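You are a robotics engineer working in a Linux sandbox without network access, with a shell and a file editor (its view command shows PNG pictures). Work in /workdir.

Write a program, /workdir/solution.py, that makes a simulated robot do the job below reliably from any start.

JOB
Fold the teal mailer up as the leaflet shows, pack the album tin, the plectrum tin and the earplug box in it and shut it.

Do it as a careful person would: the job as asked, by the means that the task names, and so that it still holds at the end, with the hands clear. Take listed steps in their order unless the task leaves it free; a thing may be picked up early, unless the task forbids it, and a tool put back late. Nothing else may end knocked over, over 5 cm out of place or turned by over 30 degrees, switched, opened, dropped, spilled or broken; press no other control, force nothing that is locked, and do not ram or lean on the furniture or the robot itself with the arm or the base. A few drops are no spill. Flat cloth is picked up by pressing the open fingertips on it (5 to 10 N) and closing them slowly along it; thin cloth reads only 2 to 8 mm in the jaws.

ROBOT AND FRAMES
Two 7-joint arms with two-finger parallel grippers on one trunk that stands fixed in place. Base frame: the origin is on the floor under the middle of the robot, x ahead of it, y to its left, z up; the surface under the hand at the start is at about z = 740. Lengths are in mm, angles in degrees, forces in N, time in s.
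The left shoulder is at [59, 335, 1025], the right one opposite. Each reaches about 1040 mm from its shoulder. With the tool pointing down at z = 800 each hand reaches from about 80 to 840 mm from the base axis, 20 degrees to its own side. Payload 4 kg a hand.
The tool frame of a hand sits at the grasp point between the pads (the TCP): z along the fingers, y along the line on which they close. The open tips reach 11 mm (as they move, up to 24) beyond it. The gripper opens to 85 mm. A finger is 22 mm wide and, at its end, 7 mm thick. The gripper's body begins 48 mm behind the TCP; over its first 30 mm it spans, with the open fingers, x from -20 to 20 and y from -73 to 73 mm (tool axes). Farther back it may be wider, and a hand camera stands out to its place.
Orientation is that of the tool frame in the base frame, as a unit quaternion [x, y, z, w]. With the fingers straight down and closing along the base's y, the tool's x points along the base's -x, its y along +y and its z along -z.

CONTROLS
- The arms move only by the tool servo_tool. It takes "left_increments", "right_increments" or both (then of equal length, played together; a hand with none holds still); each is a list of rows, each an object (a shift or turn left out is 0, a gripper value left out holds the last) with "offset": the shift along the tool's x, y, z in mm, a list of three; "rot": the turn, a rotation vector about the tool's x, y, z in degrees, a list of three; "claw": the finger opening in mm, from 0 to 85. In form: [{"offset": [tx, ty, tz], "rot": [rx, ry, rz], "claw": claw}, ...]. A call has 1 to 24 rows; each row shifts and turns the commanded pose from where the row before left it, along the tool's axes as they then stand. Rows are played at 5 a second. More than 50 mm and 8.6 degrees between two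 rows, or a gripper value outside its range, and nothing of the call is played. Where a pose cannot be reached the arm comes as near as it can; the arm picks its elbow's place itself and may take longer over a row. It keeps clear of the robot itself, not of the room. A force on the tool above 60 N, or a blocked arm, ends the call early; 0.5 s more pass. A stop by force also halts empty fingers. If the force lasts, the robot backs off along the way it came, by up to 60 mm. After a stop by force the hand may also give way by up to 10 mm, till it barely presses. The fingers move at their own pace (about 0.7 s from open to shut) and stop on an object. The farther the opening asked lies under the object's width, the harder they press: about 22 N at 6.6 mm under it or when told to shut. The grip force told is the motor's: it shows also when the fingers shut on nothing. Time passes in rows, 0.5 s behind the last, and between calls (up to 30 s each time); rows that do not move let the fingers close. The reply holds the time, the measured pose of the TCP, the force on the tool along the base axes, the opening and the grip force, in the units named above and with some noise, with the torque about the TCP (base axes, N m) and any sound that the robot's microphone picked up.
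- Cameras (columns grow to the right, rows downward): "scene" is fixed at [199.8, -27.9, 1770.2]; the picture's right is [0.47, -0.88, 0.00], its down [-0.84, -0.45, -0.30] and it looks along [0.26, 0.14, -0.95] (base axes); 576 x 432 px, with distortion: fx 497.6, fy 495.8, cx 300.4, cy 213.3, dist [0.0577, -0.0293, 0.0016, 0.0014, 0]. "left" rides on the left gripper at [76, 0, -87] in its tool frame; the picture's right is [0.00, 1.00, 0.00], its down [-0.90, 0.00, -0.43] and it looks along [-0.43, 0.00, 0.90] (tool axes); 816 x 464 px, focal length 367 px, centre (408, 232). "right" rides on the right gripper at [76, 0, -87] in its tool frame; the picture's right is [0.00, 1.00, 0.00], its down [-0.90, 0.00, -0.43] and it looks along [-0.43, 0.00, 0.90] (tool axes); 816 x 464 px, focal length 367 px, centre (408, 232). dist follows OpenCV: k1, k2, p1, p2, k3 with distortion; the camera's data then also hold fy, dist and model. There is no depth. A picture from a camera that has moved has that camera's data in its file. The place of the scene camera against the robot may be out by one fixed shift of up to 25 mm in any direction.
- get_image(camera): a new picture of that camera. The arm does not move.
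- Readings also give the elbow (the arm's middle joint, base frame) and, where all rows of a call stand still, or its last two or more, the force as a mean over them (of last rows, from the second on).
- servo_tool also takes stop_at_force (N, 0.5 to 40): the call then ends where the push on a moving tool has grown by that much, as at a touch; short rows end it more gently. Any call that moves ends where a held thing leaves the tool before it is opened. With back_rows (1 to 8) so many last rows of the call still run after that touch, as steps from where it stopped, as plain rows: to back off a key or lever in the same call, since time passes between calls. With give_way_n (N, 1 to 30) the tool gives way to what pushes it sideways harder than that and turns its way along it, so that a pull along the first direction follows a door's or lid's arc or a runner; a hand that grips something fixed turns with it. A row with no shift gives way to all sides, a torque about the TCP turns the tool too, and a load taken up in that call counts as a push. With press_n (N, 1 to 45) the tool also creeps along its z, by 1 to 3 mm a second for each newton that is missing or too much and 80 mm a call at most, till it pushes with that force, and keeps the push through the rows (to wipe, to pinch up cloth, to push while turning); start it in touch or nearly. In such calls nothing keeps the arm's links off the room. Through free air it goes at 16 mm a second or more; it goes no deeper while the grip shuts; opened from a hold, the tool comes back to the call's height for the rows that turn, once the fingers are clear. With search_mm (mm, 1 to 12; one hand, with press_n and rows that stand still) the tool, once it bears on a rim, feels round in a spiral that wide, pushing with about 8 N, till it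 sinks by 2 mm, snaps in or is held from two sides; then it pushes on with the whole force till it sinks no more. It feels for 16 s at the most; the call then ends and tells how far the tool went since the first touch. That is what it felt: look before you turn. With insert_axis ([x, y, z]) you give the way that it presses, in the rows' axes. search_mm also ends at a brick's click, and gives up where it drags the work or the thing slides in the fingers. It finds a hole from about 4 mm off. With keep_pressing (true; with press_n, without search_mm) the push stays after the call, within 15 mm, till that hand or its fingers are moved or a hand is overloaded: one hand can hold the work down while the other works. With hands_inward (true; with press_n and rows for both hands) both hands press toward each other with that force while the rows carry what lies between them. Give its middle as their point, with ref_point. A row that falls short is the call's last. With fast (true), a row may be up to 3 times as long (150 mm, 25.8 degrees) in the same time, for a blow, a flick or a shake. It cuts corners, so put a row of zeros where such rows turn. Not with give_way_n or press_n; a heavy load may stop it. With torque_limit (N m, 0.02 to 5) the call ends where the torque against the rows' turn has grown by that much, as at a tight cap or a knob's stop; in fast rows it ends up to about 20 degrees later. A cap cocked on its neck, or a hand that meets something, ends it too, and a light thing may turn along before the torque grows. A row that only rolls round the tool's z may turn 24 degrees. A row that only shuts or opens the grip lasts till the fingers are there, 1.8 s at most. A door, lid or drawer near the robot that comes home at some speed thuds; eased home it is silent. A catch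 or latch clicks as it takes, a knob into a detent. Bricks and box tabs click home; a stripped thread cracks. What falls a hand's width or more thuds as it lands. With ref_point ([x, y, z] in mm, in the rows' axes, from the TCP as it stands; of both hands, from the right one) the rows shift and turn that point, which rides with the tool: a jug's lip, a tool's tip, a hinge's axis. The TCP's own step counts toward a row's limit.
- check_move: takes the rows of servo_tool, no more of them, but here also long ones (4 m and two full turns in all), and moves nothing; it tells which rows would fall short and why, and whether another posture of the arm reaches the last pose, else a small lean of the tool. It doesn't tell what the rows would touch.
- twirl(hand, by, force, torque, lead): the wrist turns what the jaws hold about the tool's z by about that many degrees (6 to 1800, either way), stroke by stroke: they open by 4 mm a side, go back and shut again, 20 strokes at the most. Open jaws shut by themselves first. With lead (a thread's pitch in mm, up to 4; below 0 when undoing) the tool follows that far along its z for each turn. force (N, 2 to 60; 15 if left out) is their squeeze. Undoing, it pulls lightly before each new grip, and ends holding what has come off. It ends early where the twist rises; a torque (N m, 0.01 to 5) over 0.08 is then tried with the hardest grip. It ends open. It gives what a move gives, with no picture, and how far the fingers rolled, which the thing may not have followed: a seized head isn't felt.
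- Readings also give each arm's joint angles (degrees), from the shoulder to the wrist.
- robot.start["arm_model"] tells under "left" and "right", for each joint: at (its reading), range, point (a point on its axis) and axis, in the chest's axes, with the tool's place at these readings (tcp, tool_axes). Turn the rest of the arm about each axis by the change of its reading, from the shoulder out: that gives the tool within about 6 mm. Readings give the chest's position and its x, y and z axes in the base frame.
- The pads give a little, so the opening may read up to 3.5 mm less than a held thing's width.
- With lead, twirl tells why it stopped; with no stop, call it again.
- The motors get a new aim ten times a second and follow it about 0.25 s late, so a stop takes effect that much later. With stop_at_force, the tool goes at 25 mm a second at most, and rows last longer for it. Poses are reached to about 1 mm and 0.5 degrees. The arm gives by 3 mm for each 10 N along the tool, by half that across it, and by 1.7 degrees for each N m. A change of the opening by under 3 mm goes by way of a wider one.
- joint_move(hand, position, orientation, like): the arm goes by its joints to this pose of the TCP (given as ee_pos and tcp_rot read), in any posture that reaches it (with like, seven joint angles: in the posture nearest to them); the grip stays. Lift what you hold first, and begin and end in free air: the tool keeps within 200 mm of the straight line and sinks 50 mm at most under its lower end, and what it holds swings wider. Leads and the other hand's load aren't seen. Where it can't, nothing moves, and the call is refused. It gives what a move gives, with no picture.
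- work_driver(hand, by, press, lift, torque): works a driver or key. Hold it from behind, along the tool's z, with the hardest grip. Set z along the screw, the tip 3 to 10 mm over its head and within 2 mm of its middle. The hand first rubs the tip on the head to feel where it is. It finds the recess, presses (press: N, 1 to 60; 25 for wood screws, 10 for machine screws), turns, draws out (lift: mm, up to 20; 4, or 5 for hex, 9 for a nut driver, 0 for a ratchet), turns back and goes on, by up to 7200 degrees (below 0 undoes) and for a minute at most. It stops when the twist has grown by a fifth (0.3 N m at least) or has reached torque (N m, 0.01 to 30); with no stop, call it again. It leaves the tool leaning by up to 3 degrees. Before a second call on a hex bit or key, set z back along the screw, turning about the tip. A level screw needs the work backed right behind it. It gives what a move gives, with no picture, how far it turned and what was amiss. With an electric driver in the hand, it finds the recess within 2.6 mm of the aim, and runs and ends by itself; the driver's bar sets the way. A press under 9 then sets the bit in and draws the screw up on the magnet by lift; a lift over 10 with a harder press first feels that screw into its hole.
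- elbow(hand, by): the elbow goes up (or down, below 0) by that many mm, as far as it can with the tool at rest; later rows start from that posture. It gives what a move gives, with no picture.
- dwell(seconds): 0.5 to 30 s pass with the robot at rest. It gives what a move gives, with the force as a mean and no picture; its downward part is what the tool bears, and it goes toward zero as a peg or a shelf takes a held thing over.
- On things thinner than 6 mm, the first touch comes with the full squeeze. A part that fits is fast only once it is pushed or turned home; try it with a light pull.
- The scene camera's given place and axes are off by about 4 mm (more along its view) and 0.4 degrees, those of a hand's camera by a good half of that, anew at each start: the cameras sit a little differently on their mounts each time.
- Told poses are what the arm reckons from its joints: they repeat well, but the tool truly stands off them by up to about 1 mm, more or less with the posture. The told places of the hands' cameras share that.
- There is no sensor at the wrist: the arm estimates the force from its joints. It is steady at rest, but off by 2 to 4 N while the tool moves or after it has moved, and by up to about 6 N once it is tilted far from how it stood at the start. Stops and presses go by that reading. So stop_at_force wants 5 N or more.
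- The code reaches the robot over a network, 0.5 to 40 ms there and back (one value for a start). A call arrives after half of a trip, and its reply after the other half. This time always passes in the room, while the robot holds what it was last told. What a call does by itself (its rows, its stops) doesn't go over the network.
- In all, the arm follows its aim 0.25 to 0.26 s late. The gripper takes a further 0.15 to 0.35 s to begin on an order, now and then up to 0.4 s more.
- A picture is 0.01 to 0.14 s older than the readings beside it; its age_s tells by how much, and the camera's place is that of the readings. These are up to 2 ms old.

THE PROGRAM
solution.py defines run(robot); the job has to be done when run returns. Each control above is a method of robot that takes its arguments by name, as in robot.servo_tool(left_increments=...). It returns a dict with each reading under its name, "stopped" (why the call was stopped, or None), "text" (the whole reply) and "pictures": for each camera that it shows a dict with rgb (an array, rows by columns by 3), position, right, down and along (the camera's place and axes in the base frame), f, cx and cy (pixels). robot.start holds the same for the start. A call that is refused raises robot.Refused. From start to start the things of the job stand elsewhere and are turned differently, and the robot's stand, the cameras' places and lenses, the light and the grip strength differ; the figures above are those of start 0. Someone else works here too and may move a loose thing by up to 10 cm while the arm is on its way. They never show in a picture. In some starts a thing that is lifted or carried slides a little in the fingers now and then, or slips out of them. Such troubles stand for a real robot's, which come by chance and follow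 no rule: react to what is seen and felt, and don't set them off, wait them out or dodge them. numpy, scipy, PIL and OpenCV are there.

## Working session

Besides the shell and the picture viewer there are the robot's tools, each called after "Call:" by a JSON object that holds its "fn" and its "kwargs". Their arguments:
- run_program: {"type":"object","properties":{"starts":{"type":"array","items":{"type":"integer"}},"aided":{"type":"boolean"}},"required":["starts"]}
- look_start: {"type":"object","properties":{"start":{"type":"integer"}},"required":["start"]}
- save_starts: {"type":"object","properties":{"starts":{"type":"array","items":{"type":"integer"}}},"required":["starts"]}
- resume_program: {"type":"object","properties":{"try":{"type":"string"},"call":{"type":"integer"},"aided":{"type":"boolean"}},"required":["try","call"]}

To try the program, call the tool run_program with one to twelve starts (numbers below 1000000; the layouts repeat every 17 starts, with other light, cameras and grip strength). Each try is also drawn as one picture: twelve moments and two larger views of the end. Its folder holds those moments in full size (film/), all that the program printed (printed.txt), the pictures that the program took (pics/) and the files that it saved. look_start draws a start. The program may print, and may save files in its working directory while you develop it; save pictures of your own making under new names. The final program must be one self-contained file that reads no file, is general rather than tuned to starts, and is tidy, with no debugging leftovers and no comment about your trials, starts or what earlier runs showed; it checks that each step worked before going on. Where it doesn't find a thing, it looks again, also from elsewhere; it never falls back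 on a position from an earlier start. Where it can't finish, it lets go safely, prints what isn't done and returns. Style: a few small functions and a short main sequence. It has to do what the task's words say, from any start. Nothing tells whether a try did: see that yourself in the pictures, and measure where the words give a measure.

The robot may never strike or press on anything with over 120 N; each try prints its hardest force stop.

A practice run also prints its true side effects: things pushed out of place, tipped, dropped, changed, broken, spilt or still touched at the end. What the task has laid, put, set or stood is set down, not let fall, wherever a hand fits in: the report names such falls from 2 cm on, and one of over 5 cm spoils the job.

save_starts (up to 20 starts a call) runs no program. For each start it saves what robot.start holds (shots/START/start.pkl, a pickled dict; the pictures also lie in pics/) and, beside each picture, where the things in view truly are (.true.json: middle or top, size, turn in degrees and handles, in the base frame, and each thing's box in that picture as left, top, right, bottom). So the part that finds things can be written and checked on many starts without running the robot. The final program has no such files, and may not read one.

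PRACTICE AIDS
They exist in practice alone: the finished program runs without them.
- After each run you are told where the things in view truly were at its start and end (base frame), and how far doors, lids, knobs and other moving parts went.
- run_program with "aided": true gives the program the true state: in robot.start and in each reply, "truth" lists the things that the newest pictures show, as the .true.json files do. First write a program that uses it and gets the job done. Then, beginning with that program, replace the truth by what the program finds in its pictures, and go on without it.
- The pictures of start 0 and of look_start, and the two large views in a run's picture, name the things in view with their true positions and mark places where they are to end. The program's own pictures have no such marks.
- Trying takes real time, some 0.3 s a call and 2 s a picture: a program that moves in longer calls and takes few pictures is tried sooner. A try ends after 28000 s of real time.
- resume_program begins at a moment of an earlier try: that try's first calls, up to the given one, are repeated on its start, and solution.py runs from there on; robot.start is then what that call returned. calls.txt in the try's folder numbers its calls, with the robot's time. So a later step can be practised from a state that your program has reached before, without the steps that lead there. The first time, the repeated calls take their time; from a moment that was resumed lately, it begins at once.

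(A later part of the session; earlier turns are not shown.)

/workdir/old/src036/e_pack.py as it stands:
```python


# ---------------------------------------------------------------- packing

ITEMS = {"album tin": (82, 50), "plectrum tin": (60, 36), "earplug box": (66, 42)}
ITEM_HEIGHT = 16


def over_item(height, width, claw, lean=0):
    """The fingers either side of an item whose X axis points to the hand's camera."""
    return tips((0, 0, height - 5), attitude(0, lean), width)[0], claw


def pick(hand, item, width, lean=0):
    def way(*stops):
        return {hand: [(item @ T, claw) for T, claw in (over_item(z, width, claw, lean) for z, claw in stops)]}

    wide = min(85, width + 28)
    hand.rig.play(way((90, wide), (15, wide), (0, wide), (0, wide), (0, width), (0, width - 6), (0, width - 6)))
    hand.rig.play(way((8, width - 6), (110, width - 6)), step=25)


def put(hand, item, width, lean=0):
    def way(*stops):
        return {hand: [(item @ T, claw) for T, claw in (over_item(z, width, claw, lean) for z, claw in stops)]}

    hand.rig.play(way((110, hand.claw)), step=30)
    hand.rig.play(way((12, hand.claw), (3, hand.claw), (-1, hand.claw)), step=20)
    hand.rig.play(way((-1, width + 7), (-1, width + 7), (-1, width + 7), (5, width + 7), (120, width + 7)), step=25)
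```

View /workdir/runs/048_start201/film.png

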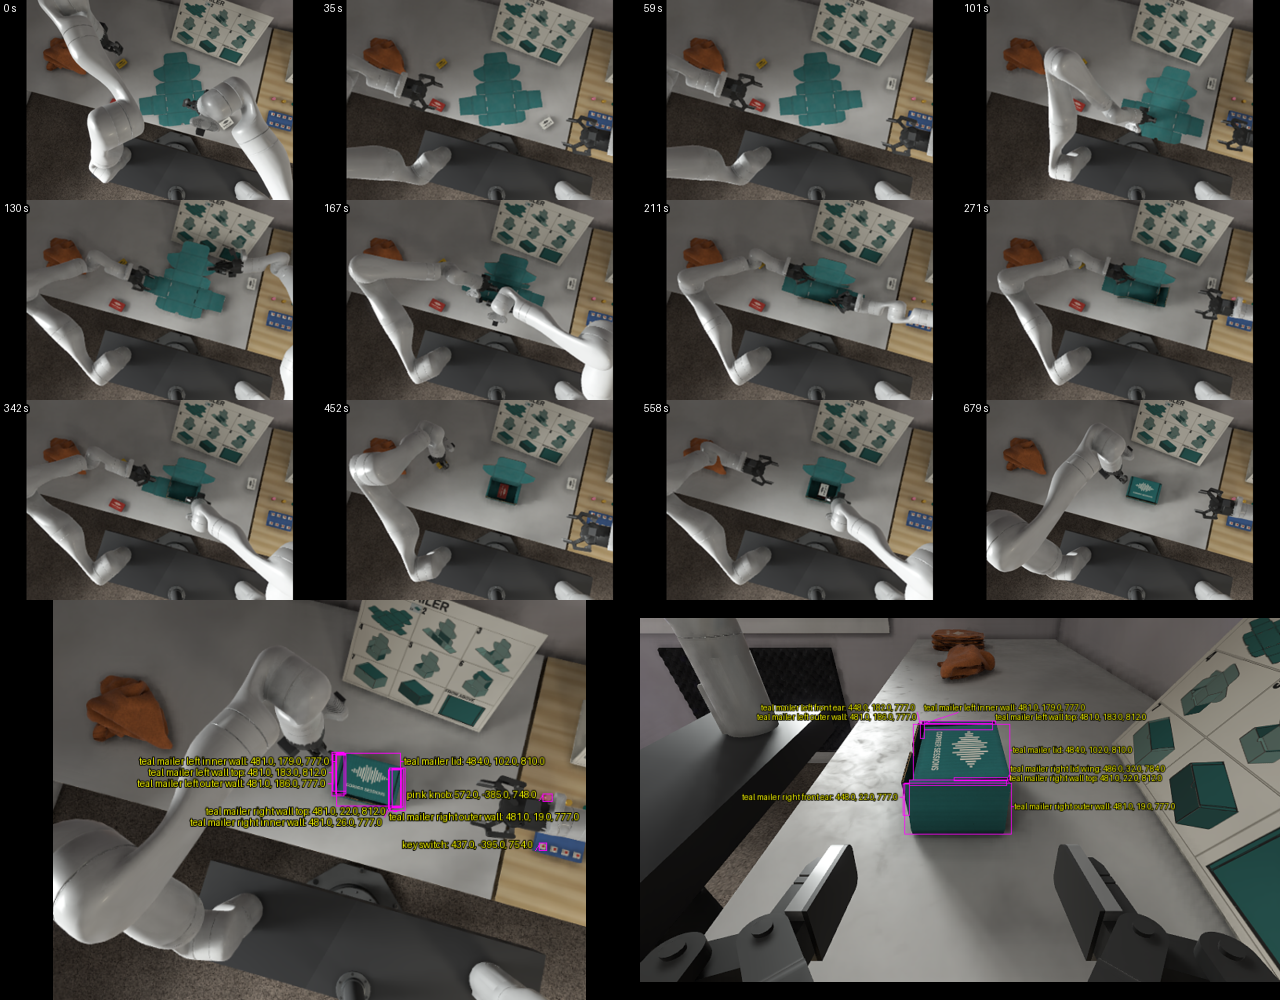

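```bash
cd /workdir && cp -r src old/src048 && ls runs/048_start201 runs/048_start201/film && ls runs/048_start201/pics | wc -l && cat src/e_pack.py
```

```text
runs/048_start201:
calls.txt
film
film.png
pics
printed.txt
solution.py

runs/048_start201/film:
00_0s.png
01_35s.png
02_59s.png
03_101s.png
04_130s.png
05_167s.png
06_211s.png
07_271s.png
08_342s.png
09_452s.png
10_558s.png
11_679s.png
196


# ---------------------------------------------------------------- moving and packing the things

def hand_for(box, pose):
    return box.rig.left if pose[1, 3] > box["y"] / 2 else box.rig.right


def over_item(hand, top, width, height, lean):
    """The hand so far above its grasp of a thing. It leans to its camera, and as it must to keep the wrist in reach."""
    if not 25 < hand.sign * heading(top) % 360 <= 205:
        top = top @ turn(Z, 180)
    homeward = (hand.shoulder - top[:2, 3]) @ top[:2, :2] - (5.3 * lean, 0)
    far = np.linalg.norm(homeward)
    stretch = far - np.clip(far, *np.sqrt(np.square((262, 718)) - (height + 40) ** 2))
    out, back = (lean, 0) + unit(homeward) * stretch / 5.3
    return top @ tips((0, 0, height + 3 + abs(back) / 2.6 + abs(out) / 15 - ITEM_HEIGHT), attitude(0, out, back), width)[0]


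def holds(hand, name):
    return abs(hand.read("gripper_width") - ITEMS[name][1]) < 3


def stand_clear(table, name, gap):
    """If a thing lies within so much of the folded mailer, nudge it off with that and draw back. Tells whether it did."""
    box, home = table.box, table.places()[1]
    x, y, _ = apply(np.linalg.inv(box.frame), table.items[name][:3, 3])
    if not (box.locked("left") and abs(x) < 85 + gap and -125 < y < 230):
        return False
    hand = box.rig.left if x > 0 else box.rig.right
    box.look()
    hold_side(hand, box.frame)
    for frame in (box.frame, home @ shift(-60 * hand.sign, 0, 0), home @ shift(60 * hand.sign, 0, 0)):
        hand.go(frame, [on_side(48, 0)], step=8)
    hand.draw_back()
    box.look(None, place_of(frame))
    table.items[name] = frame @ shift(-235 * hand.sign, y, ITEM_HEIGHT) @ turn(Z, -90)
    return True


def tip_over(box, hand, pose):
    """Brush toward the mailer across a thing that stands on its edge."""
    way = 48 * np.sign((box.frame - pose)[:3, 3] @ pose[:3, 1])
    stroke = (-way, 100), (-way, 20), (way, 20), (way, 100)
    box.rig.play({hand: [(over_item(hand, pose @ shift(0, y, 0), 0, height, 0), 0) for y, height in stroke]}, step=15)


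def close_in(table, name):
    """Look at a thing from close by, and see to it that it lies flat and free. Gives the hand above it and its views."""
    rig = table.box.rig
    for aside in (0, 0, 30, -30, 60, -60):
        near = table.items[name]
        hand = hand_for(table.box, near)
        if distance(hand.other.aim, near) < 300:
            rig.park(hand.other)
        views = rig.views({hand: over_item(hand, near @ shift(0, aside, 0), 50, 170, 0)})
        top = table.spot(views, name, near, 220)
        seen = table.stray(views, name) if top is None else top
        table.items[name] = near if seen is None else seen
        if stand_clear(table, name, 125 if top is None else 100):
            continue
        if top is not None:
            return hand, views
        if seen is None:
            table.survey()
        elif distance(seen, near) < 25:
            tip_over(table.box, hand, seen)
    raise Failed(f"the {name} cannot be made out")


def still_there(table, name, views, hand):
    """Whether a thing's place looks, from just above it, as it did in earlier views."""
    before, now = (cv2.GaussianBlur(top_view(v, table.box.state, table.items[name], 60, 1, "without_teal"), (0, 0), 1.5)
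                   for v in (views, [hand.rig.view(hand)]))
    score, moved = best_match(now, cv2.getRectSubPix(before, np.add(ITEMS[name][:2], 8), (60, 60)), 1, [0])
    return score > 0.5 and distance(moved, np.eye(4)) < 7


def pick(table, name, lean):
    """Lift a thing. Gives the hand, and the pose of the thing's top in its frame."""
    rig, width = table.box.rig, ITEMS[name][1]
    for attempt in range(4):
        hand, views = close_in(table, name)
        top, wide = table.items[name], width + 26
        above, near, grasp = (over_item(hand, top, width, height, lean) for height in (70, 22, 0))
        rig.play({hand: [(above, wide), (near, wide), (near, wide)]})
        if attempt > 1 or still_there(table, name, views, hand):
            rig.play({hand: [(grasp, wide - 6)]}, stop_at_force=10)
        if distance(hand.pose(), grasp) < 7:
            rig.play({hand: [(grasp, claw) for claw in (width + 8, width, width - 6.5, width - 6.5, width - 6.5)]})
        if holds(hand, name):
            rig.play({hand: [(shift(0, 0, 8) @ grasp, hand.claw), (above, hand.claw)]}, step=25)
        if holds(hand, name):
            pitch = np.degrees(np.arctan2(-grasp[2, 0], -grasp[2, 2]))
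            return hand, np.linalg.inv(tips((0, 0, apply(grasp, tip_reach(width) * Z)[2] - top[2, 3]), attitude(0, pitch), width)[0])
        hand.draw_back(85, 40)
    raise Failed(f"the {name} cannot be picked up")


def put(hand, name, grasp, start):
    """Lower a held thing from so high, and let go if it gets down."""
    rig, wide = hand.rig, ITEMS[name][1] + 8
    rig.play({hand: [(shift(0, 0, start) @ grasp, hand.claw)]}, step=30)
    rig.play({hand: [(shift(0, 0, -1) @ grasp, hand.claw)]}, stop_at_force=9)
    if not holds(hand, name) or distance(hand.pose(), grasp) > 38:
        return False
    rig.play({hand: [(shift(0, 0, z) @ hand.aim, wide) for z in (0, 0, 0, 0, 5, start + 20)]}, step=25)
    return True


def move_item(table, name, top):
    table.box.rig.park(*table.box.rig.hands)
    hand, grip = pick(table, name, 0)
    check(put(hand, name, top @ np.linalg.inv(grip), 50), f"the {name} was not set down")
    table.items[name] = top


def seen_grip(hand, state, name, grip):
    """How a held thing now sits in the fingers, in which it may have slid or turned."""
    view, pose = hand.rig.view(hand), hand.pose()
    fits = []
    for pitch in range(-24, 25, 4):
        turned = turn(Y, pitch, (0, 0, 15)) @ grip
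        score, top = match_item([view], state, name, pose @ turned, 75, 0.75, (0, 180), margin=-3)
        fits.append((score - abs(pitch) / 400, turned @ shift((np.linalg.inv(pose @ turned) @ top)[0, 3], 0, 0)))
    score, seen = max(fits, key=lambda fit: fit[0])
    return seen if score > 0.48 and distance(seen, grip) > 4.5 else grip


def seen_inside(table, hand, name):
    """Whether more of a thing's colour, or of the grey of its underside, shows in the mailer than at the first look for it."""
    box, colour = table.box, ITEMS[name][2]
    for _ in range(2):
        frame = box.frame
        views = box.rig.views({hand: frame @ shift(0, -20, 170) @ attitude(270, 8)})
        box.look()
        if distance(frame, box.frame) < 12:
            break
    plan = top_view(views, box.state, box.frame @ shift(0, 0, 30), 70, 2)[14:-14]
    misfits = np.array([np.ptp(plan - tone, axis=2) for tone in (colour, SHADOW, TEAL, *(ITEMS[n][2] for n in table.packed))])
    likes = ([misfits[0], misfits[:2].min(0)] < misfits.min(0) + 0.03) & ((plan - colour).mean(2) > -1)
    areas = np.array([cv2.erode(np.uint8(like), np.ones((5, 5))).sum() for like in likes])
    return any(areas > 1.15 * table.shown.setdefault(name, areas) + 60)


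def lay_inside(table, hand, name, grip):
    """Lay a held thing on the floor of the mailer, or on those packed before it. Tells whether it got there in the fingers."""
    box = table.box
    top = box.frame @ shift(0, 2, CARD + ITEM_HEIGHT * (sum(table.packed.values()) + 1)) @ turn(Z, -90)
    depth = TABLE + 108 - top[2, 3]
    way = [(hand.aim, hand.claw), *hand.place(box.frame, [(shift(200, -15, 125) @ attitude(270), hand.claw)]),
           (shift(0, 0, depth) @ top @ np.linalg.inv(grip), hand.claw)]
    box.rig.play({hand: way[1:]}, step=30)
    laid = holds(hand, name) and put(hand, name, top @ np.linalg.inv(seen_grip(hand, box.state, name, grip)), depth)
    if holds(hand, name):
        box.rig.play({hand: way[::-1]}, step=30)
        put(hand, name, shift(0, 0, -70) @ hand.aim, 70)
    elif not laid:
        table.items[name] = box.frame @ shift(190 * hand.sign, -20, ITEM_HEIGHT) @ turn(Z, -90)  # where to look for it first
    return laid


def pack(box, table, name):
    laid = False
    if not seen_inside(table, hand_for(box, table.items[name]), name):
        hand, grip = pick(table, name, 8)
        aimed_at = box.frame
        laid = lay_inside(table, hand, name, grip)
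        seen = seen_inside(table, hand, name)
        check(seen or (laid and distance(aimed_at, box.frame) < 25), f"the {name} did not get into the mailer")
    table.packed[name] = laid  # what slipped in may lie beside the pile
    del table.items[name]
```

```bash
cd /workdir && for s in 201 207 209; do echo == $s; grep -n -i "left the tool\|thud\|slip\|stop" runs/048_start$s/calls.txt | cut -c1-220 | head -12; done; head -5 runs/048_start201/calls.txt | cut -c1-200
python3 - <<'E'
from PIL import Image
W=Image.new('RGB',(4*427,3*243))
for i,s in enumerate(range(200,212)):
    im=Image.open(f'/workdir/runs/048_start{s}/film.png').crop((640,618,1280,982)).resize((427,243))
    W.paste(im,((i%4)*427,(i//4)*243))
W.save('/tmp/ends.png')
E
```

```text
== 201
== 207
== 209
1 15.7 s joint_move
2 19.5 s joint_move
3 21.0 s servo_tool
4 21.0 s get_image
5 21.0 s get_image
```

View /tmp/ends.png

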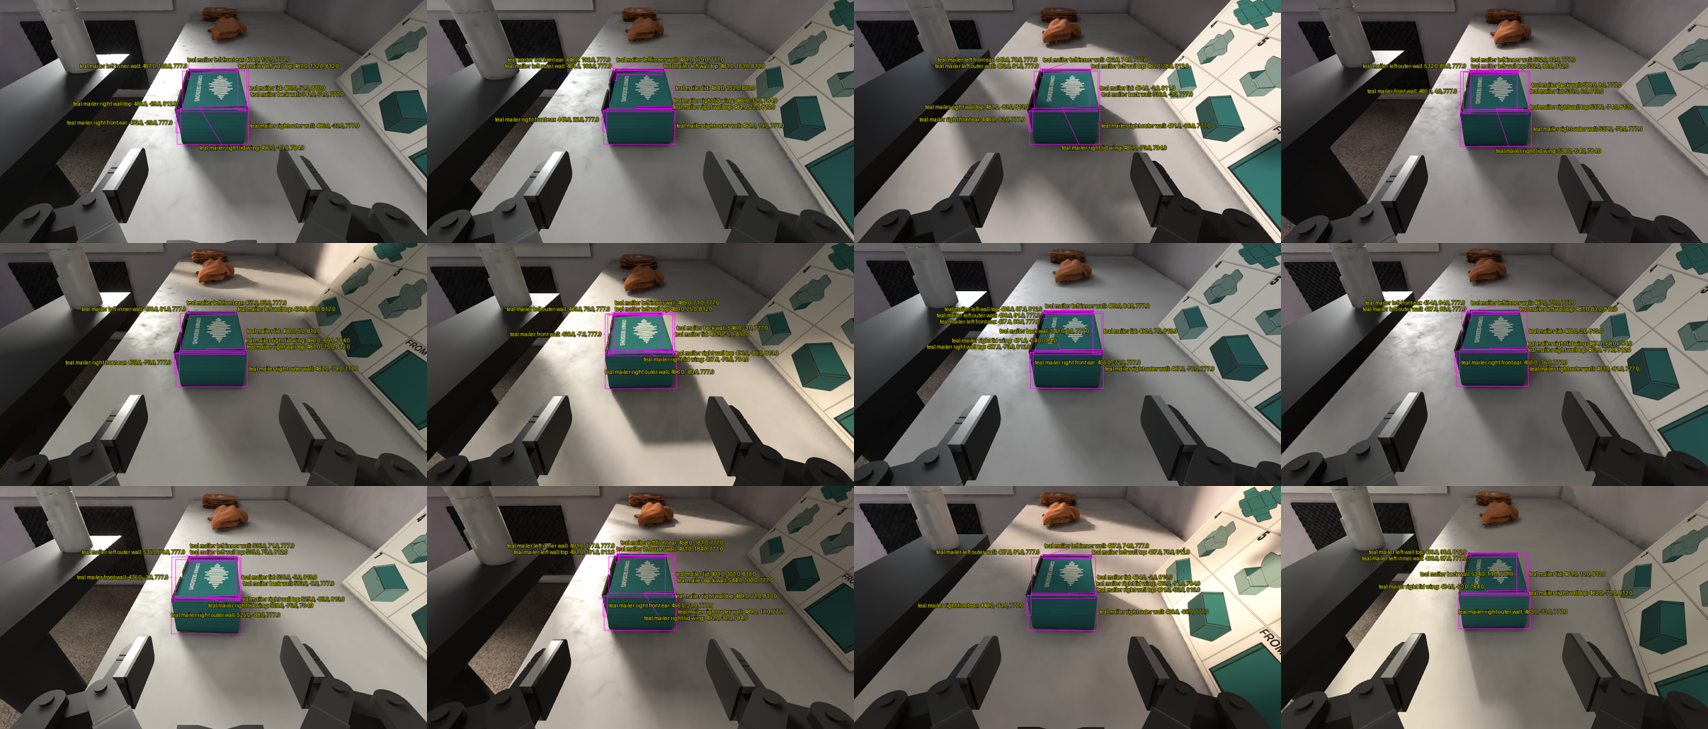

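```bash
cd /workdir && ls runs/048_start207/pics | grep png | head -30 | tr '\n' ' '; echo; ls runs/048_start209/pics | grep png | head -30 | tr '\n' ' '; echo; ls runs/048_start201/pics | grep png | tr '\n' ' '; echo; grep -n get_image runs/048_start201/calls.txt | awk '{printf "%s ",$2}'; echo; cat src/g_main.py
```

```text
000_left.png 000_right.png 000_scene.png 005_left.png 006_right.png 008_left.png 009_right.png 012_left.png 013_right.png 014_left.png 016_right.png 020_left.png 022_left.png 034_right.png 036_right.png 053_left.png 054_right.png 056_left.png 057_right.png 060_left.png 061_right.png 065_right.png 067_right.png 078_left.png 079_right.png 085_left.png 086_right.png 098_right.png 100_right.png 108_left.png 
000_left.png 000_right.png 000_scene.png 005_left.png 006_right.png 008_left.png 009_right.png 012_left.png 013_right.png 014_left.png 016_right.png 020_left.png 022_left.png 034_right.png 036_right.png 053_left.png 054_right.png 056_left.png 057_right.png 060_left.png 061_right.png 064_left.png 065_right.png 069_right.png 071_right.png 081_left.png 082_right.png 090_left.png 091_right.png 099_left.png 
000_left.png 000_right.png 000_scene.png 006_left.png 007_right.png 009_left.png 010_right.png 013_left.png 014_right.png 015_left.png 017_right.png 021_right.png 023_right.png 034_left.png 035_right.png 041_left.png 042_right.png 054_right.png 057_right.png 066_left.png 068_left.png 079_left.png 080_right.png 098_left.png 099_right.png 103_right.png 105_right.png 111_right.png 113_right.png 119_right.png 121_right.png 127_right.png 129_right.png 138_right.png 141_right.png 155_left.png 156_right.png 158_left.png 160_left.png 166_left.png 168_left.png 174_left.png 176_left.png 185_left.png 187_left.png 200_left.png 201_right.png 204_left.png 206_left.png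 207_right.png 209_left.png 211_left.png 216_left.png 222_left.png 224_left.png 225_right.png 227_left.png 229_left.png 230_right.png 232_left.png 234_left.png 243_left.png 245_left.png 246_right.png 251_left.png 252_right.png 254_left.png 256_left.png 257_right.png 259_left.png 261_left.png 267_left.png 272_left.png 274_left.png 275_right.png 277_right.png 279_left.png 280_right.png 282_right.png 285_right.png 290_right.png 295_right.png 297_left.png 298_right.png 300_left.png 303_left.png 309_left.png 311_left.png 318_left.png 319_right.png 321_right.png 323_right.png 330_left.png 331_right.png 333_left.png 335_left.png 348_right.png 350_right.png 
21.0 21.0 22.8 22.8 27.3 27.3 35.4 35.4 41.7 43.8 59.4 59.5 73.9 74.0 99.5 101.4 121.8 123.7 150.5 150.5 192.6 192.6 201.1 203.2 218.8 220.9 235.9 238.0 248.2 250.3 268.8 271.4 303.1 303.2 311.5 313.5 327.0 328.9 344.0 345.9 365.8 367.7 399.1 399.2 405.0 408.6 408.6 411.9 413.9 423.7 433.2 436.7 436.8 441.2 444.7 444.8 448.8 450.8 464.4 468.0 468.0 480.8 480.8 485.5 489.1 489.1 493.6 495.6 502.6 511.4 514.9 514.9 519.3 522.7 522.7 527.2 529.2 537.7 545.4 548.7 548.8 555.7 557.6 577.1 579.0 599.9 599.9 608.2 610.2 632.0 632.0 636.6 638.6 676.7 678.6 


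# ---------------------------------------------------------------- the job

STEPS = [("fold the back wall up", raise_back),
         ("fold the front wall up", raise_front),
         ("fold the right side", fold_side, "right"),
         ("fold the left side", fold_side, "left"),
         *((f"pack the {name}", pack, name) for name in ITEMS),
         ("fold the tuck flap and the wings", prepare_lid),
         ("shut the lid", shut_lid)]


def take_stock(box, table):
    """Look everything over, as at the start and after a step that went wrong."""
    box.rig.get_ready()
    if box.locked("left"):
        return box.look()
    table.survey()
    box.look()
    if box["back"] > 18:
        make_room(table, [box.frame])


def run(robot):
    rig = Rig(robot)
    box = Mailer(rig)
    table = Table(box)
    steps, failures = list(STEPS), 0
    while steps and failures < 7:
        what, step, *details = steps[0]
        try:
            if failures or table.front is None:
                take_stock(box, table)
            step(box, table, *details)
            steps, failures = steps[1:], 0
        except Failed as trouble:
            print(f"Could not {what}: {trouble}.")
            rig.let_go()
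            failures += 1
    print("Not done: " + ", ".join(step[0] for step in steps) + "." if steps else "The mailer is folded, packed and shut.")
```

```bash
cd /workdir && python3 - <<'E'
from PIL import Image, ImageDraw
rows={201:['232_left','234_left','243_left','251_left','259_left'],
207:['034_right','036_right','054_right','061_right','065_right'],
209:['034_right','036_right','054_right','065_right','069_right']}
W=Image.new('RGB',(5*380,3*216))
for r,(s,ns) in enumerate(rows.items()):
    for c,n in enumerate(ns):
        im=Image.open(f'/workdir/runs/048_start{s}/pics/{n}.png').convert('RGB').resize((380,216))
        ImageDraw.Draw(im).text((4,4),f'{s} {n}',fill=(255,255,0))
        W.paste(im,(c*380,r*216))
W.save('/tmp/a.png')
E
```

```text
(no output)
```

View /tmp/a.png

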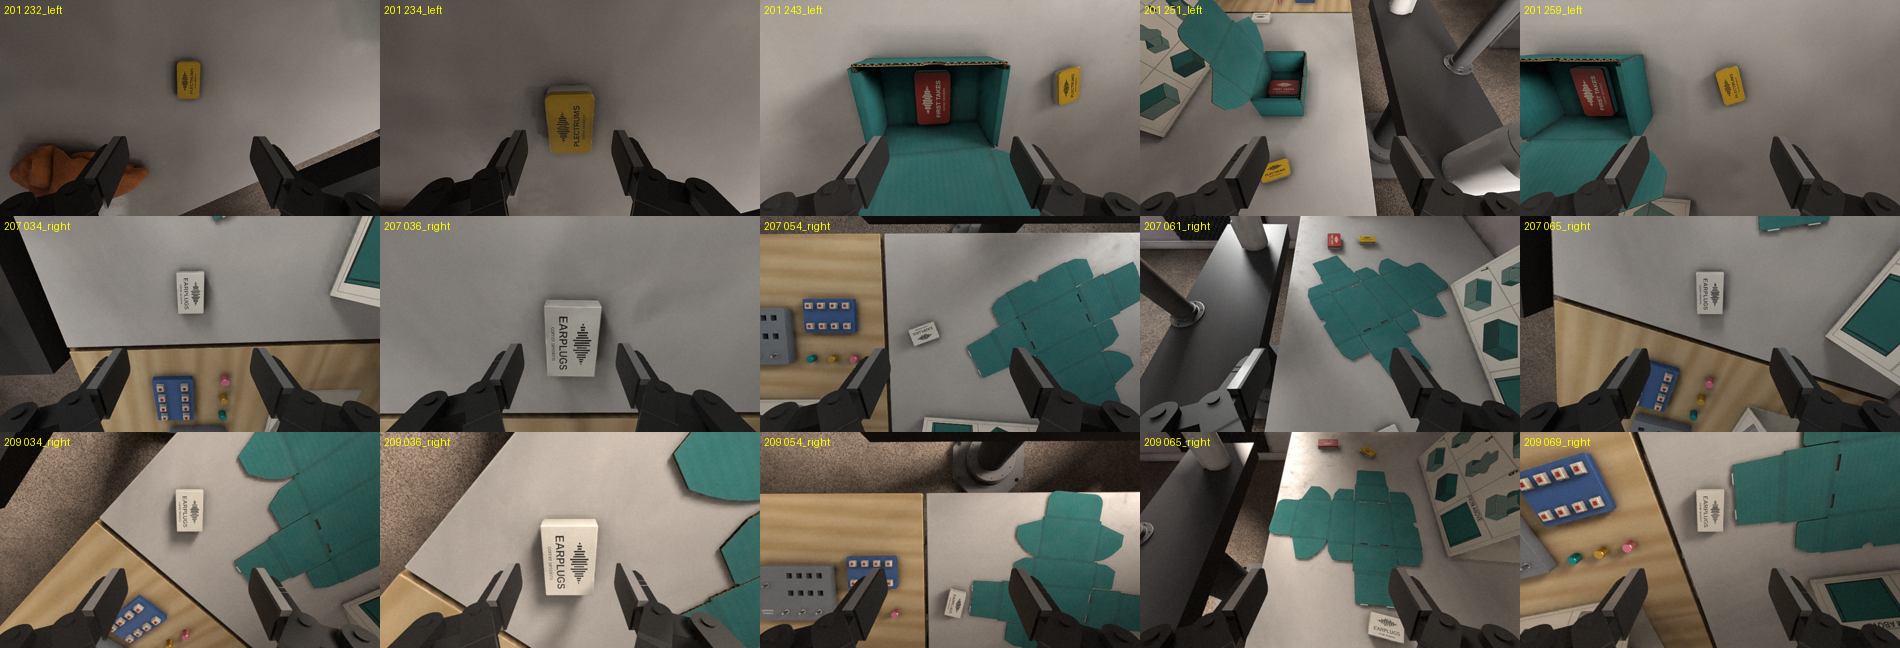

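Call:
{"fn": "run_program", "kwargs": {"starts": [212,213,214,215,216,217,218,219,220,221,222,223], "aided": false}}

```text
start 212: the program ran to its end; ended at 763 s after 348 calls; force stops 0; side effects: none; picture: runs/049_start212/film.png
truly, at the start (base frame, mm): teal mailer middle [582.0, -85.0, 741.0], turned -123.0 degrees; album tin middle [542.0, 204.0, 748.0], turned 69.0 degrees; teal mailer inside top [586.0, -88.0, 743.0], turned -123.0 degrees; plectrum tin middle [664.0, 210.0, 748.0], turned 39.0 degrees; earplug box middle [547.0, -363.0, 748.0], turned 49.0 degrees; teal mailer right back ear middle [600.0, -221.0, 741.0], turned to 0.0 degrees (shut 90.0, open 0.0); teal mailer right inner wall middle [476.0, -250.0, 741.0], turned to 0.0 degrees (shut 90.0, open 0.0); teal mailer right wall top middle [497.0, -218.0, 741.0], turned to 0.0 degrees (shut 90.0, open 0.0); teal mailer right outer wall middle [518.0, -185.0, 741.0], turned to -0.0 degrees (shut 90.0, open 0.0); teal mailer right lid wing middle [678.0, -264.0, 741.0], turned to 0.0 degrees (shut 90.0, open 0.0); teal mailer left front ear middle [565.0, 50.0, 741.0], turned to -0.0 degrees (shut 90.0, open 0.0); teal mailer back wall middle [658.0, -134.0, 741.0], turned to -0.0 degrees (shut 90.0, open 0.0); teal mailer left wall top middle [668.0, 47.0, 741.0], turned to 0.0 degrees (shut 90.0, open 0.0); teal mailer left outer wall middle [647.0, 15.0, 741.0], turned to -0.0 degrees (shut 90.0, open 0.0); teal mailer front wall middle [507.0, -37.0, 741.0], turned to 0.0 degrees (shut 90.0, open 0.0); teal mailer left inner wall middle [689.0, 79.0, 741.0], turned to 0.0 degrees (shut 90.0, open 0.0)
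truly, at the end (base frame, mm): teal mailer middle [526.0, -58.0, 741.0], turned -90.0 degrees; album tin middle [531.0, -58.0, 751.0], turned 0.0 degrees; earplug box middle [529.0, -56.0, 783.0], turned 179.0 degrees; teal mailer right wall top middle [526.0, -138.0, 812.0], turned to 91.2 degrees (shut 90.0, open 0.0); teal mailer right outer wall middle [526.0, -141.0, 777.0], turned to 89.6 degrees (shut 90.0, open 0.0); teal mailer right inner wall middle [526.0, -134.0, 777.0], turned to 88.2 degrees (shut 90.0, open 0.0); teal mailer right front ear middle [495.0, -138.0, 776.0], turned to 89.5 degrees (shut 90.0, open 0.0); teal mailer right lid wing middle [528.0, -128.0, 784.0], turned to 93.3 degrees (shut 90.0, open 0.0); teal mailer left wall top middle [526.0, 22.0, 812.0], turned to 92.0 degrees (shut 90.0, open 0.0); teal mailer left lid wing middle [528.0, 13.0, 784.0], turned to 92.7 degrees (shut 90.0, open 0.0); teal mailer left outer wall middle [526.0, 26.0, 777.0], turned to 89.6 degrees (shut 90.0, open 0.0); teal mailer left inner wall middle [526.0, 18.0, 777.0], turned to 87.4 degrees (shut 90.0, open 0.0); teal mailer lid middle [526.0, -58.0, 810.0], turned to 91.3 degrees (shut 90.0, open 0.0); teal mailer back wall middle [579.0, -58.0, 777.0], turned to 91.1 degrees (shut 90.0, open 0.0); teal mailer tuck flap middle [475.0, -58.0, 776.0], turned to 88.3 degrees (shut 90.0, open 0.0); teal mailer front wall middle [472.0, -58.0, 777.0], turned to 89.2 degrees (shut 90.0, open 0.0)
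truly, parts that move: teal mailer right back ear turns from 90 (shut) to 0 (open) degrees: 0 at the start, -28.4 to 152.5 on the way, 89.5 at the end; teal mailer right inner wall turns from 90 (shut) to 0 (open) degrees: 0 at the start, 0 to 109.8 on the way, 88.2 at the end; teal mailer right wall top turns from 90 (shut) to 0 (open) degrees: 0 at the start, -0.1 to 98 on the way, 91.2 at the end; teal mailer right outer wall turns from 90 (shut) to 0 (open) degrees: -0 at the start, -0 to 90.3 on the way, 89.6 at the end; teal mailer right lid wing turns from 90 (shut) to 0 (open) degrees: 0 at the start, -1.9 to 160.6 on the way, 93.3 at the end; teal mailer left front ear turns from 90 (shut) to 0 (open) degrees: -0 at the start, -27.8 to 150.7 on the way, 89.5 at the end; teal mailer back wall turns from 90 (shut) to 0 (open) degrees: -0 at the start, -0 to 91.1 on the way, 91.1 at the end; teal mailer left wall top turns from 90 (shut) to 0 (open) degrees: 0 at the start, -0.9 to 99 on the way, 92 at the end
Could not pack the album tin: the album tin did not get into the mailer.
The mailer is folded, packed and shut.

start 213: the program ran to its end; ended at 666 s after 303 calls; force stops 0; side effects: none; picture: runs/049_start213/film.png
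truly, at the start (base frame, mm): teal mailer middle [462.0, -98.0, 741.0], turned -19.0 degrees; album tin middle [393.0, 206.0, 748.0], turned 103.0 degrees; teal mailer inside top [464.0, -95.0, 743.0], turned -19.0 degrees; plectrum tin middle [335.0, 76.0, 748.0], turned -109.0 degrees; earplug box middle [350.0, -295.0, 748.0], turned 144.0 degrees; teal mailer right front ear middle [533.0, -215.0, 741.0], turned to -0.0 degrees (shut 90.0, open 0.0); teal mailer tuck flap middle [546.0, 149.0, 741.0], turned to -0.0 degrees (shut 90.0, open 0.0); teal mailer lid middle [519.0, 70.0, 741.0], turned to -0.0 degrees (shut 90.0, open 0.0); teal mailer left lid wing middle [426.0, 101.0, 741.0], turned to 0.0 degrees (shut 90.0, open 0.0); pink knob middle [572.0, -485.0, 748.0], turned 90.0 degrees; teal mailer front wall middle [434.0, -183.0, 741.0], turned to 0.0 degrees (shut 90.0, open 0.0); key switch middle [487.0, -495.0, 754.0], turned -90.0 degrees; teal mailer right lid wing middle [612.0, 38.0, 741.0], turned to 0.0 degrees (shut 90.0, open 0.0); teal mailer right wall top middle [612.0, -149.0, 741.0], turned to 0.0 degrees (shut 90.0, open 0.0); teal mailer right outer wall middle [575.0, -136.0, 741.0], turned to -0.0 degrees (shut 90.0, open 0.0); teal mailer right inner wall middle [648.0, -161.0, 741.0], turned to 0.0 degrees (shut 90.0, open 0.0)
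truly, at the end (base frame, mm): teal mailer middle [480.0, 6.0, 741.0], turned -89.0 degrees; album tin middle [486.0, 7.0, 751.0], turned 1.0 degrees; earplug box middle [482.0, 6.0, 783.0], turned -179.0 degrees; teal mailer right wall top middle [481.0, -74.0, 812.0], turned to 92.9 degrees (shut 90.0, open 0.0); teal mailer right outer wall middle [481.0, -77.0, 777.0], turned to 89.6 degrees (shut 90.0, open 0.0); teal mailer right front ear middle [449.0, -74.0, 777.0], turned to 89.5 degrees (shut 90.0, open 0.0); teal mailer right inner wall middle [481.0, -70.0, 777.0], turned to 86.5 degrees (shut 90.0, open 0.0); teal mailer right lid wing middle [483.0, -64.0, 784.0], turned to 93.5 degrees (shut 90.0, open 0.0); teal mailer left wall top middle [479.0, 86.0, 812.0], turned to 91.8 degrees (shut 90.0, open 0.0); teal mailer left lid wing middle [481.0, 77.0, 784.0], turned to 92.1 degrees (shut 90.0, open 0.0); teal mailer left outer wall middle [479.0, 90.0, 777.0], turned to 89.6 degrees (shut 90.0, open 0.0); teal mailer left inner wall middle [479.0, 83.0, 777.0], turned to 87.6 degrees (shut 90.0, open 0.0); teal mailer left front ear middle [447.0, 86.0, 777.0], turned to 89.5 degrees (shut 90.0, open 0.0); teal mailer lid middle [481.0, 6.0, 810.0], turned to 91.5 degrees (shut 90.0, open 0.0); key switch middle [487.0, -495.0, 754.0], turned -90.0 degrees; key switch middle [437.0, -495.0, 754.0], turned -90.0 degrees
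truly, parts that move: teal mailer right front ear turns from 90 (shut) to 0 (open) degrees: -0 at the start, -34.1 to 147.4 on the way, 89.5 at the end; teal mailer tuck flap turns from 90 (shut) to 0 (open) degrees: -0 at the start, -0 to 111.4 on the way, 88.1 at the end; teal mailer lid turns from 90 (shut) to 0 (open) degrees: -0 at the start, -53.6 to 91.6 on the way, 91.5 at the end; teal mailer left lid wing turns from 90 (shut) to 0 (open) degrees: 0 at the start, 0 to 163.2 on the way, 92.1 at the end; teal mailer front wall turns from 90 (shut) to 0 (open) degrees: 0 at the start, 0 to 150.3 on the way, 86.6 at the end; teal mailer right lid wing turns from 90 (shut) to 0 (open) degrees: 0 at the start, -2.4 to 160.8 on the way, 93.5 at the end; teal mailer right wall top turns from 90 (shut) to 0 (open) degrees: 0 at the start, -0.1 to 99.4 on the way, 92.9 at the end; teal mailer right outer wall turns from 90 (shut) to 0 (open) degrees: -0 at the start, -0 to 90.3 on the way, 89.6 at the end
The mailer is folded, packed and shut.

start 214: the program ran to its end; ended at 715 s after 324 calls; force stops 0; side effects: none; picture: runs/049_start214/film.png
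truly, at the start (base frame, mm): teal mailer middle [538.0, 18.0, 741.0], turned 97.0 degrees; album tin middle [347.0, 206.0, 748.0], turned -178.0 degrees; teal mailer inside top [534.0, 17.0, 743.0], turned 97.0 degrees; plectrum tin middle [685.0, 255.0, 748.0], turned -32.0 degrees; earplug box middle [366.0, -230.0, 748.0], turned 177.0 degrees; teal mailer right inner wall middle [514.0, 212.0, 741.0], turned to 0.0 degrees (shut 90.0, open 0.0); teal mailer right wall top middle [518.0, 174.0, 741.0], turned to 0.0 degrees (shut 90.0, open 0.0); teal mailer right outer wall middle [523.0, 136.0, 741.0], turned to -0.0 degrees (shut 90.0, open 0.0); teal mailer right back ear middle [438.0, 110.0, 741.0], turned to 0.0 degrees (shut 90.0, open 0.0); teal mailer right front ear middle [613.0, 132.0, 741.0], turned to -0.0 degrees (shut 90.0, open 0.0); teal mailer left back ear middle [464.0, -96.0, 741.0], turned to 0.0 degrees (shut 90.0, open 0.0); teal mailer left lid wing middle [375.0, -102.0, 741.0], turned to 0.0 degrees (shut 90.0, open 0.0); teal mailer right lid wing middle [350.0, 93.0, 741.0], turned to 0.0 degrees (shut 90.0, open 0.0); teal mailer left wall top middle [558.0, -139.0, 741.0], turned to 0.0 degrees (shut 90.0, open 0.0); teal mailer left inner wall middle [563.0, -177.0, 741.0], turned to 0.0 degrees (shut 90.0, open 0.0); teal mailer left outer wall middle [553.0, -100.0, 741.0], turned to -0.0 degrees (shut 90.0, open 0.0)
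truly, at the end (base frame, mm): teal mailer middle [491.0, -1.0, 741.0], turned -93.0 degrees; album tin middle [493.0, -1.0, 751.0], turned 177.0 degrees; earplug box middle [496.0, -3.0, 783.0], turned 178.0 degrees; teal mailer right wall top middle [486.0, -81.0, 812.0], turned to 92.1 degrees (shut 90.0, open 0.0); teal mailer right outer wall middle [486.0, -85.0, 777.0], turned to 89.6 degrees (shut 90.0, open 0.0); teal mailer left wall top middle [495.0, 79.0, 812.0], turned to 92.2 degrees (shut 90.0, open 0.0); teal mailer right inner wall middle [487.0, -77.0, 777.0], turned to 87.3 degrees (shut 90.0, open 0.0); teal mailer right lid wing middle [489.0, -73.0, 784.0], turned to 90.1 degrees (shut 90.0, open 0.0); teal mailer right front ear middle [454.0, -79.0, 777.0], turned to 89.5 degrees (shut 90.0, open 0.0); teal mailer left lid wing middle [496.0, 69.0, 784.0], turned to 92.6 degrees (shut 90.0, open 0.0); teal mailer left outer wall middle [495.0, 82.0, 777.0], turned to 89.6 degrees (shut 90.0, open 0.0); teal mailer left inner wall middle [495.0, 75.0, 777.0], turned to 87.2 degrees (shut 90.0, open 0.0); teal mailer left front ear middle [462.0, 81.0, 777.0], turned to 89.5 degrees (shut 90.0, open 0.0); teal mailer lid middle [491.0, -1.0, 810.0], turned to 91.3 degrees (shut 90.0, open 0.0); teal mailer back wall middle [544.0, -4.0, 777.0], turned to 91.1 degrees (shut 90.0, open 0.0); teal mailer tuck flap middle [439.0, 2.0, 776.0], turned to 88.3 degrees (shut 90.0, open 0.0)
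truly, parts that move: teal mailer right inner wall turns from 90 (shut) to 0 (open) degrees: 0 at the start, -0.1 to 109.8 on the way, 87.3 at the end; teal mailer right wall top turns from 90 (shut) to 0 (open) degrees: 0 at the start, -0.1 to 98.6 on the way, 92.1 at the end; teal mailer right outer wall turns from 90 (shut) to 0 (open) degrees: -0 at the start, -0 to 90.3 on the way, 89.6 at the end; teal mailer right back ear turns from 90 (shut) to 0 (open) degrees: 0 at the start, -26.3 to 152.8 on the way, 89.5 at the end; teal mailer right front ear turns from 90 (shut) to 0 (open) degrees: -0 at the start, -40.6 to 145.1 on the way, 89.5 at the end; teal mailer left back ear turns from 90 (shut) to 0 (open) degrees: 0 at the start, -26.3 to 154.8 on the way, 89.5 at the end; teal mailer left lid wing turns from 90 (shut) to 0 (open) degrees: 0 at the start, 0 to 160.1 on the way, 92.6 at the end; teal mailer right lid wing turns from 90 (shut) to 0 (open) degrees: 0 at the start, -1.9 to 159.9 on the way, 90.1 at the end
The mailer is folded, packed and shut.

start 215: the program ran to its end; ended at 690 s after 310 calls; force stops 0; side effects: none; picture: runs/049_start215/film.png
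truly, at the start (base frame, mm): teal mailer middle [379.0, 177.0, 741.0], turned -118.0 degrees; album tin middle [390.0, 452.0, 748.0], turned -56.0 degrees; teal mailer inside top [382.0, 175.0, 743.0], turned -118.0 degrees; plectrum tin middle [652.0, 349.0, 748.0], turned 98.0 degrees; earplug box middle [446.0, -239.0, 748.0], turned 86.0 degrees; teal mailer right back ear middle [407.0, 44.0, 741.0], turned to 0.0 degrees (shut 90.0, open 0.0); teal mailer right wall top middle [304.0, 38.0, 741.0], turned to 0.0 degrees (shut 90.0, open 0.0); teal mailer right inner wall middle [285.0, 5.0, 741.0], turned to 0.0 degrees (shut 90.0, open 0.0); teal mailer right outer wall middle [322.0, 72.0, 741.0], turned to -0.0 degrees (shut 90.0, open 0.0); teal mailer right lid wing middle [488.0, 6.0, 741.0], turned to 0.0 degrees (shut 90.0, open 0.0); teal mailer back wall middle [458.0, 134.0, 741.0], turned to -0.0 degrees (shut 90.0, open 0.0); teal mailer right front ear middle [252.0, 127.0, 741.0], turned to -0.0 degrees (shut 90.0, open 0.0); teal mailer lid middle [535.0, 92.0, 741.0], turned to -0.0 degrees (shut 90.0, open 0.0); teal mailer left inner wall middle [472.0, 349.0, 741.0], turned to 0.0 degrees (shut 90.0, open 0.0); teal mailer left wall top middle [454.0, 316.0, 741.0], turned to 0.0 degrees (shut 90.0, open 0.0); teal mailer left front ear middle [351.0, 310.0, 741.0], turned to -0.0 degrees (shut 90.0, open 0.0)
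truly, at the end (base frame, mm): teal mailer middle [484.0, 95.0, 741.0], turned -88.0 degrees; album tin middle [486.0, 93.0, 751.0], turned -178.0 degrees; earplug box middle [486.0, 93.0, 783.0], turned -177.0 degrees; teal mailer right wall top middle [487.0, 15.0, 813.0], turned to 89.8 degrees (shut 90.0, open 0.0); teal mailer right outer wall middle [487.0, 12.0, 777.0], turned to 89.6 degrees (shut 90.0, open 0.0); teal mailer left wall top middle [482.0, 176.0, 812.0], turned to 92.6 degrees (shut 90.0, open 0.0); teal mailer right front ear middle [457.0, 14.0, 776.0], turned to 89.5 degrees (shut 90.0, open 0.0); teal mailer right inner wall middle [487.0, 19.0, 778.0], turned to 89.6 degrees (shut 90.0, open 0.0); teal mailer right lid wing middle [489.0, 24.0, 784.0], turned to 91.7 degrees (shut 90.0, open 0.0); teal mailer left lid wing middle [484.0, 166.0, 784.0], turned to 93.4 degrees (shut 90.0, open 0.0); teal mailer left outer wall middle [482.0, 179.0, 777.0], turned to 89.6 degrees (shut 90.0, open 0.0); teal mailer left inner wall middle [482.0, 172.0, 777.0], turned to 86.8 degrees (shut 90.0, open 0.0); teal mailer lid middle [485.0, 95.0, 810.0], turned to 91.8 degrees (shut 90.0, open 0.0); key switch middle [487.0, -395.0, 754.0], turned -90.0 degrees; key switch middle [437.0, -395.0, 754.0], turned -90.0 degrees; teal mailer back wall middle [538.0, 97.0, 777.0], turned to 90.7 degrees (shut 90.0, open 0.0)
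truly, parts that move: teal mailer right back ear turns from 90 (shut) to 0 (open) degrees: 0 at the start, -31.3 to 153.6 on the way, 89.5 at the end; teal mailer right wall top turns from 90 (shut) to 0 (open) degrees: 0 at the start, 0 to 95.4 on the way, 89.8 at the end; teal mailer right inner wall turns from 90 (shut) to 0 (open) degrees: 0 at the start, 0 to 109.3 on the way, 89.6 at the end; teal mailer right outer wall turns from 90 (shut) to 0 (open) degrees: -0 at the start, -0 to 90.3 on the way, 89.6 at the end; teal mailer right lid wing turns from 90 (shut) to 0 (open) degrees: 0 at the start, -2 to 158 on the way, 91.7 at the end; teal mailer back wall turns from 90 (shut) to 0 (open) degrees: -0 at the start, -0 to 90.7 on the way, 90.7 at the end; teal mailer right front ear turns from 90 (shut) to 0 (open) degrees: -0 at the start, -32.1 to 142.9 on the way, 89.5 at the end; teal mailer lid turns from 90 (shut) to 0 (open) degrees: -0 at the start, -54.5 to 91.9 on the way, 91.8 at the end
The mailer is folded, packed and shut.

start 216: the program ran to its end; ended at 723 s after 326 calls; force stops 0; side effects: none; picture: runs/049_start216/film.png
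truly, at the start (base frame, mm): teal mailer middle [502.0, 85.0, 741.0], turned -129.0 degrees; album tin middle [459.0, 318.0, 748.0], turned 70.0 degrees; teal mailer inside top [505.0, 82.0, 743.0], turned -129.0 degrees; plectrum tin middle [696.0, 325.0, 748.0], turned -9.0 degrees; earplug box middle [663.0, -264.0, 748.0], turned 101.0 degrees; teal mailer right lid wing middle [577.0, -103.0, 741.0], turned to 0.0 degrees (shut 90.0, open 0.0); teal mailer right back ear middle [505.0, -51.0, 741.0], turned to 0.0 degrees (shut 90.0, open 0.0); teal mailer right wall top middle [402.0, -38.0, 741.0], turned to 0.0 degrees (shut 90.0, open 0.0); teal mailer lid middle [640.0, -27.0, 741.0], turned to -0.0 degrees (shut 90.0, open 0.0); teal mailer right inner wall middle [378.0, -67.0, 741.0], turned to 0.0 degrees (shut 90.0, open 0.0); teal mailer right outer wall middle [427.0, -7.0, 741.0], turned to -0.0 degrees (shut 90.0, open 0.0); teal mailer left front ear middle [500.0, 221.0, 741.0], turned to -0.0 degrees (shut 90.0, open 0.0); teal mailer back wall middle [572.0, 28.0, 741.0], turned to -0.0 degrees (shut 90.0, open 0.0); teal mailer left inner wall middle [626.0, 237.0, 741.0], turned to 0.0 degrees (shut 90.0, open 0.0); teal mailer tuck flap middle [705.0, -81.0, 741.0], turned to -0.0 degrees (shut 90.0, open 0.0); teal mailer left wall top middle [602.0, 207.0, 741.0], turned to 0.0 degrees (shut 90.0, open 0.0)
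truly, at the end (base frame, mm): teal mailer middle [494.0, 7.0, 741.0], turned -90.0 degrees; album tin middle [499.0, 7.0, 751.0], turned -1.0 degrees; earplug box middle [498.0, 8.0, 783.0], turned 180.0 degrees; teal mailer right wall top middle [493.0, -73.0, 812.0], turned to 91.8 degrees (shut 90.0, open 0.0); teal mailer right outer wall middle [493.0, -77.0, 777.0], turned to 89.6 degrees (shut 90.0, open 0.0); teal mailer right inner wall middle [493.0, -70.0, 777.0], turned to 87.6 degrees (shut 90.0, open 0.0); teal mailer right front ear middle [463.0, -73.0, 776.0], turned to 89.5 degrees (shut 90.0, open 0.0); teal mailer left wall top middle [494.0, 87.0, 812.0], turned to 91.5 degrees (shut 90.0, open 0.0); teal mailer right lid wing middle [495.0, -64.0, 784.0], turned to 93.0 degrees (shut 90.0, open 0.0); teal mailer left lid wing middle [496.0, 78.0, 784.0], turned to 92.4 degrees (shut 90.0, open 0.0); teal mailer left outer wall middle [494.0, 90.0, 777.0], turned to 89.6 degrees (shut 90.0, open 0.0); teal mailer left inner wall middle [494.0, 83.0, 777.0], turned to 87.9 degrees (shut 90.0, open 0.0); teal mailer lid middle [494.0, 7.0, 810.0], turned to 91.3 degrees (shut 90.0, open 0.0); teal mailer back wall middle [547.0, 7.0, 777.0], turned to 91.1 degrees (shut 90.0, open 0.0); teal mailer tuck flap middle [442.0, 7.0, 776.0], turned to 88.4 degrees (shut 90.0, open 0.0); teal mailer front wall middle [439.0, 7.0, 777.0], turned to 89.2 degrees (shut 90.0, open 0.0)
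truly, parts that move: teal mailer right lid wing turns from 90 (shut) to 0 (open) degrees: 0 at the start, -1.9 to 160.5 on the way, 93 at the end; teal mailer right back ear turns from 90 (shut) to 0 (open) degrees: 0 at the start, -34.5 to 153.6 on the way, 89.5 at the end; teal mailer right wall top turns from 90 (shut) to 0 (open) degrees: 0 at the start, -0.1 to 95.7 on the way, 91.8 at the end; teal mailer lid turns from 90 (shut) to 0 (open) degrees: -0 at the start, -55.4 to 91.5 on the way, 91.3 at the end; teal mailer right inner wall turns from 90 (shut) to 0 (open) degrees: 0 at the start, 0 to 105.8 on the way, 87.6 at the end; teal mailer right outer wall turns from 90 (shut) to 0 (open) degrees: -0 at the start, -0 to 90.4 on the way, 89.6 at the end; teal mailer left front ear turns from 90 (shut) to 0 (open) degrees: -0 at the start, -34.8 to 148 on the way, 89.5 at the end; teal mailer back wall turns from 90 (shut) to 0 (open) degrees: -0 at the start, -0 to 91.1 on the way, 91.1 at the end
Could not fold the back wall up: the album tin was not set down.
Could not pack the album tin: the album tin did not get into the mailer.
The mailer is folded, packed and shut.

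start 217: the program ran to its end; ended at 694 s after 312 calls; force stops 0; side effects: none; picture: runs/049_start217/film.png
truly, at the start (base frame, mm): teal mailer middle [473.0, 48.0, 741.0], turned -88.0 degrees; album tin middle [436.0, 395.0, 748.0], turned 75.0 degrees; teal mailer inside top [477.0, 49.0, 743.0], turned -88.0 degrees; plectrum tin middle [600.0, 241.0, 748.0], turned -81.0 degrees; earplug box middle [405.0, -233.0, 748.0], turned -56.0 degrees; teal mailer right inner wall middle [479.0, -148.0, 741.0], turned to 0.0 degrees (shut 90.0, open 0.0); teal mailer right wall top middle [478.0, -109.0, 741.0], turned to 0.0 degrees (shut 90.0, open 0.0); teal mailer right outer wall middle [477.0, -70.0, 741.0], turned to -0.0 degrees (shut 90.0, open 0.0); teal mailer right back ear middle [564.0, -53.0, 741.0], turned to 0.0 degrees (shut 90.0, open 0.0); teal mailer right front ear middle [388.0, -58.0, 741.0], turned to -0.0 degrees (shut 90.0, open 0.0); teal mailer left inner wall middle [468.0, 244.0, 741.0], turned to 0.0 degrees (shut 90.0, open 0.0); teal mailer right lid wing middle [653.0, -45.0, 741.0], turned to 0.0 degrees (shut 90.0, open 0.0); teal mailer left wall top middle [469.0, 206.0, 741.0], turned to 0.0 degrees (shut 90.0, open 0.0); teal mailer back wall middle [563.0, 51.0, 741.0], turned to -0.0 degrees (shut 90.0, open 0.0); teal mailer front wall middle [384.0, 46.0, 741.0], turned to 0.0 degrees (shut 90.0, open 0.0); teal mailer left outer wall middle [470.0, 167.0, 741.0], turned to -0.0 degrees (shut 90.0, open 0.0)
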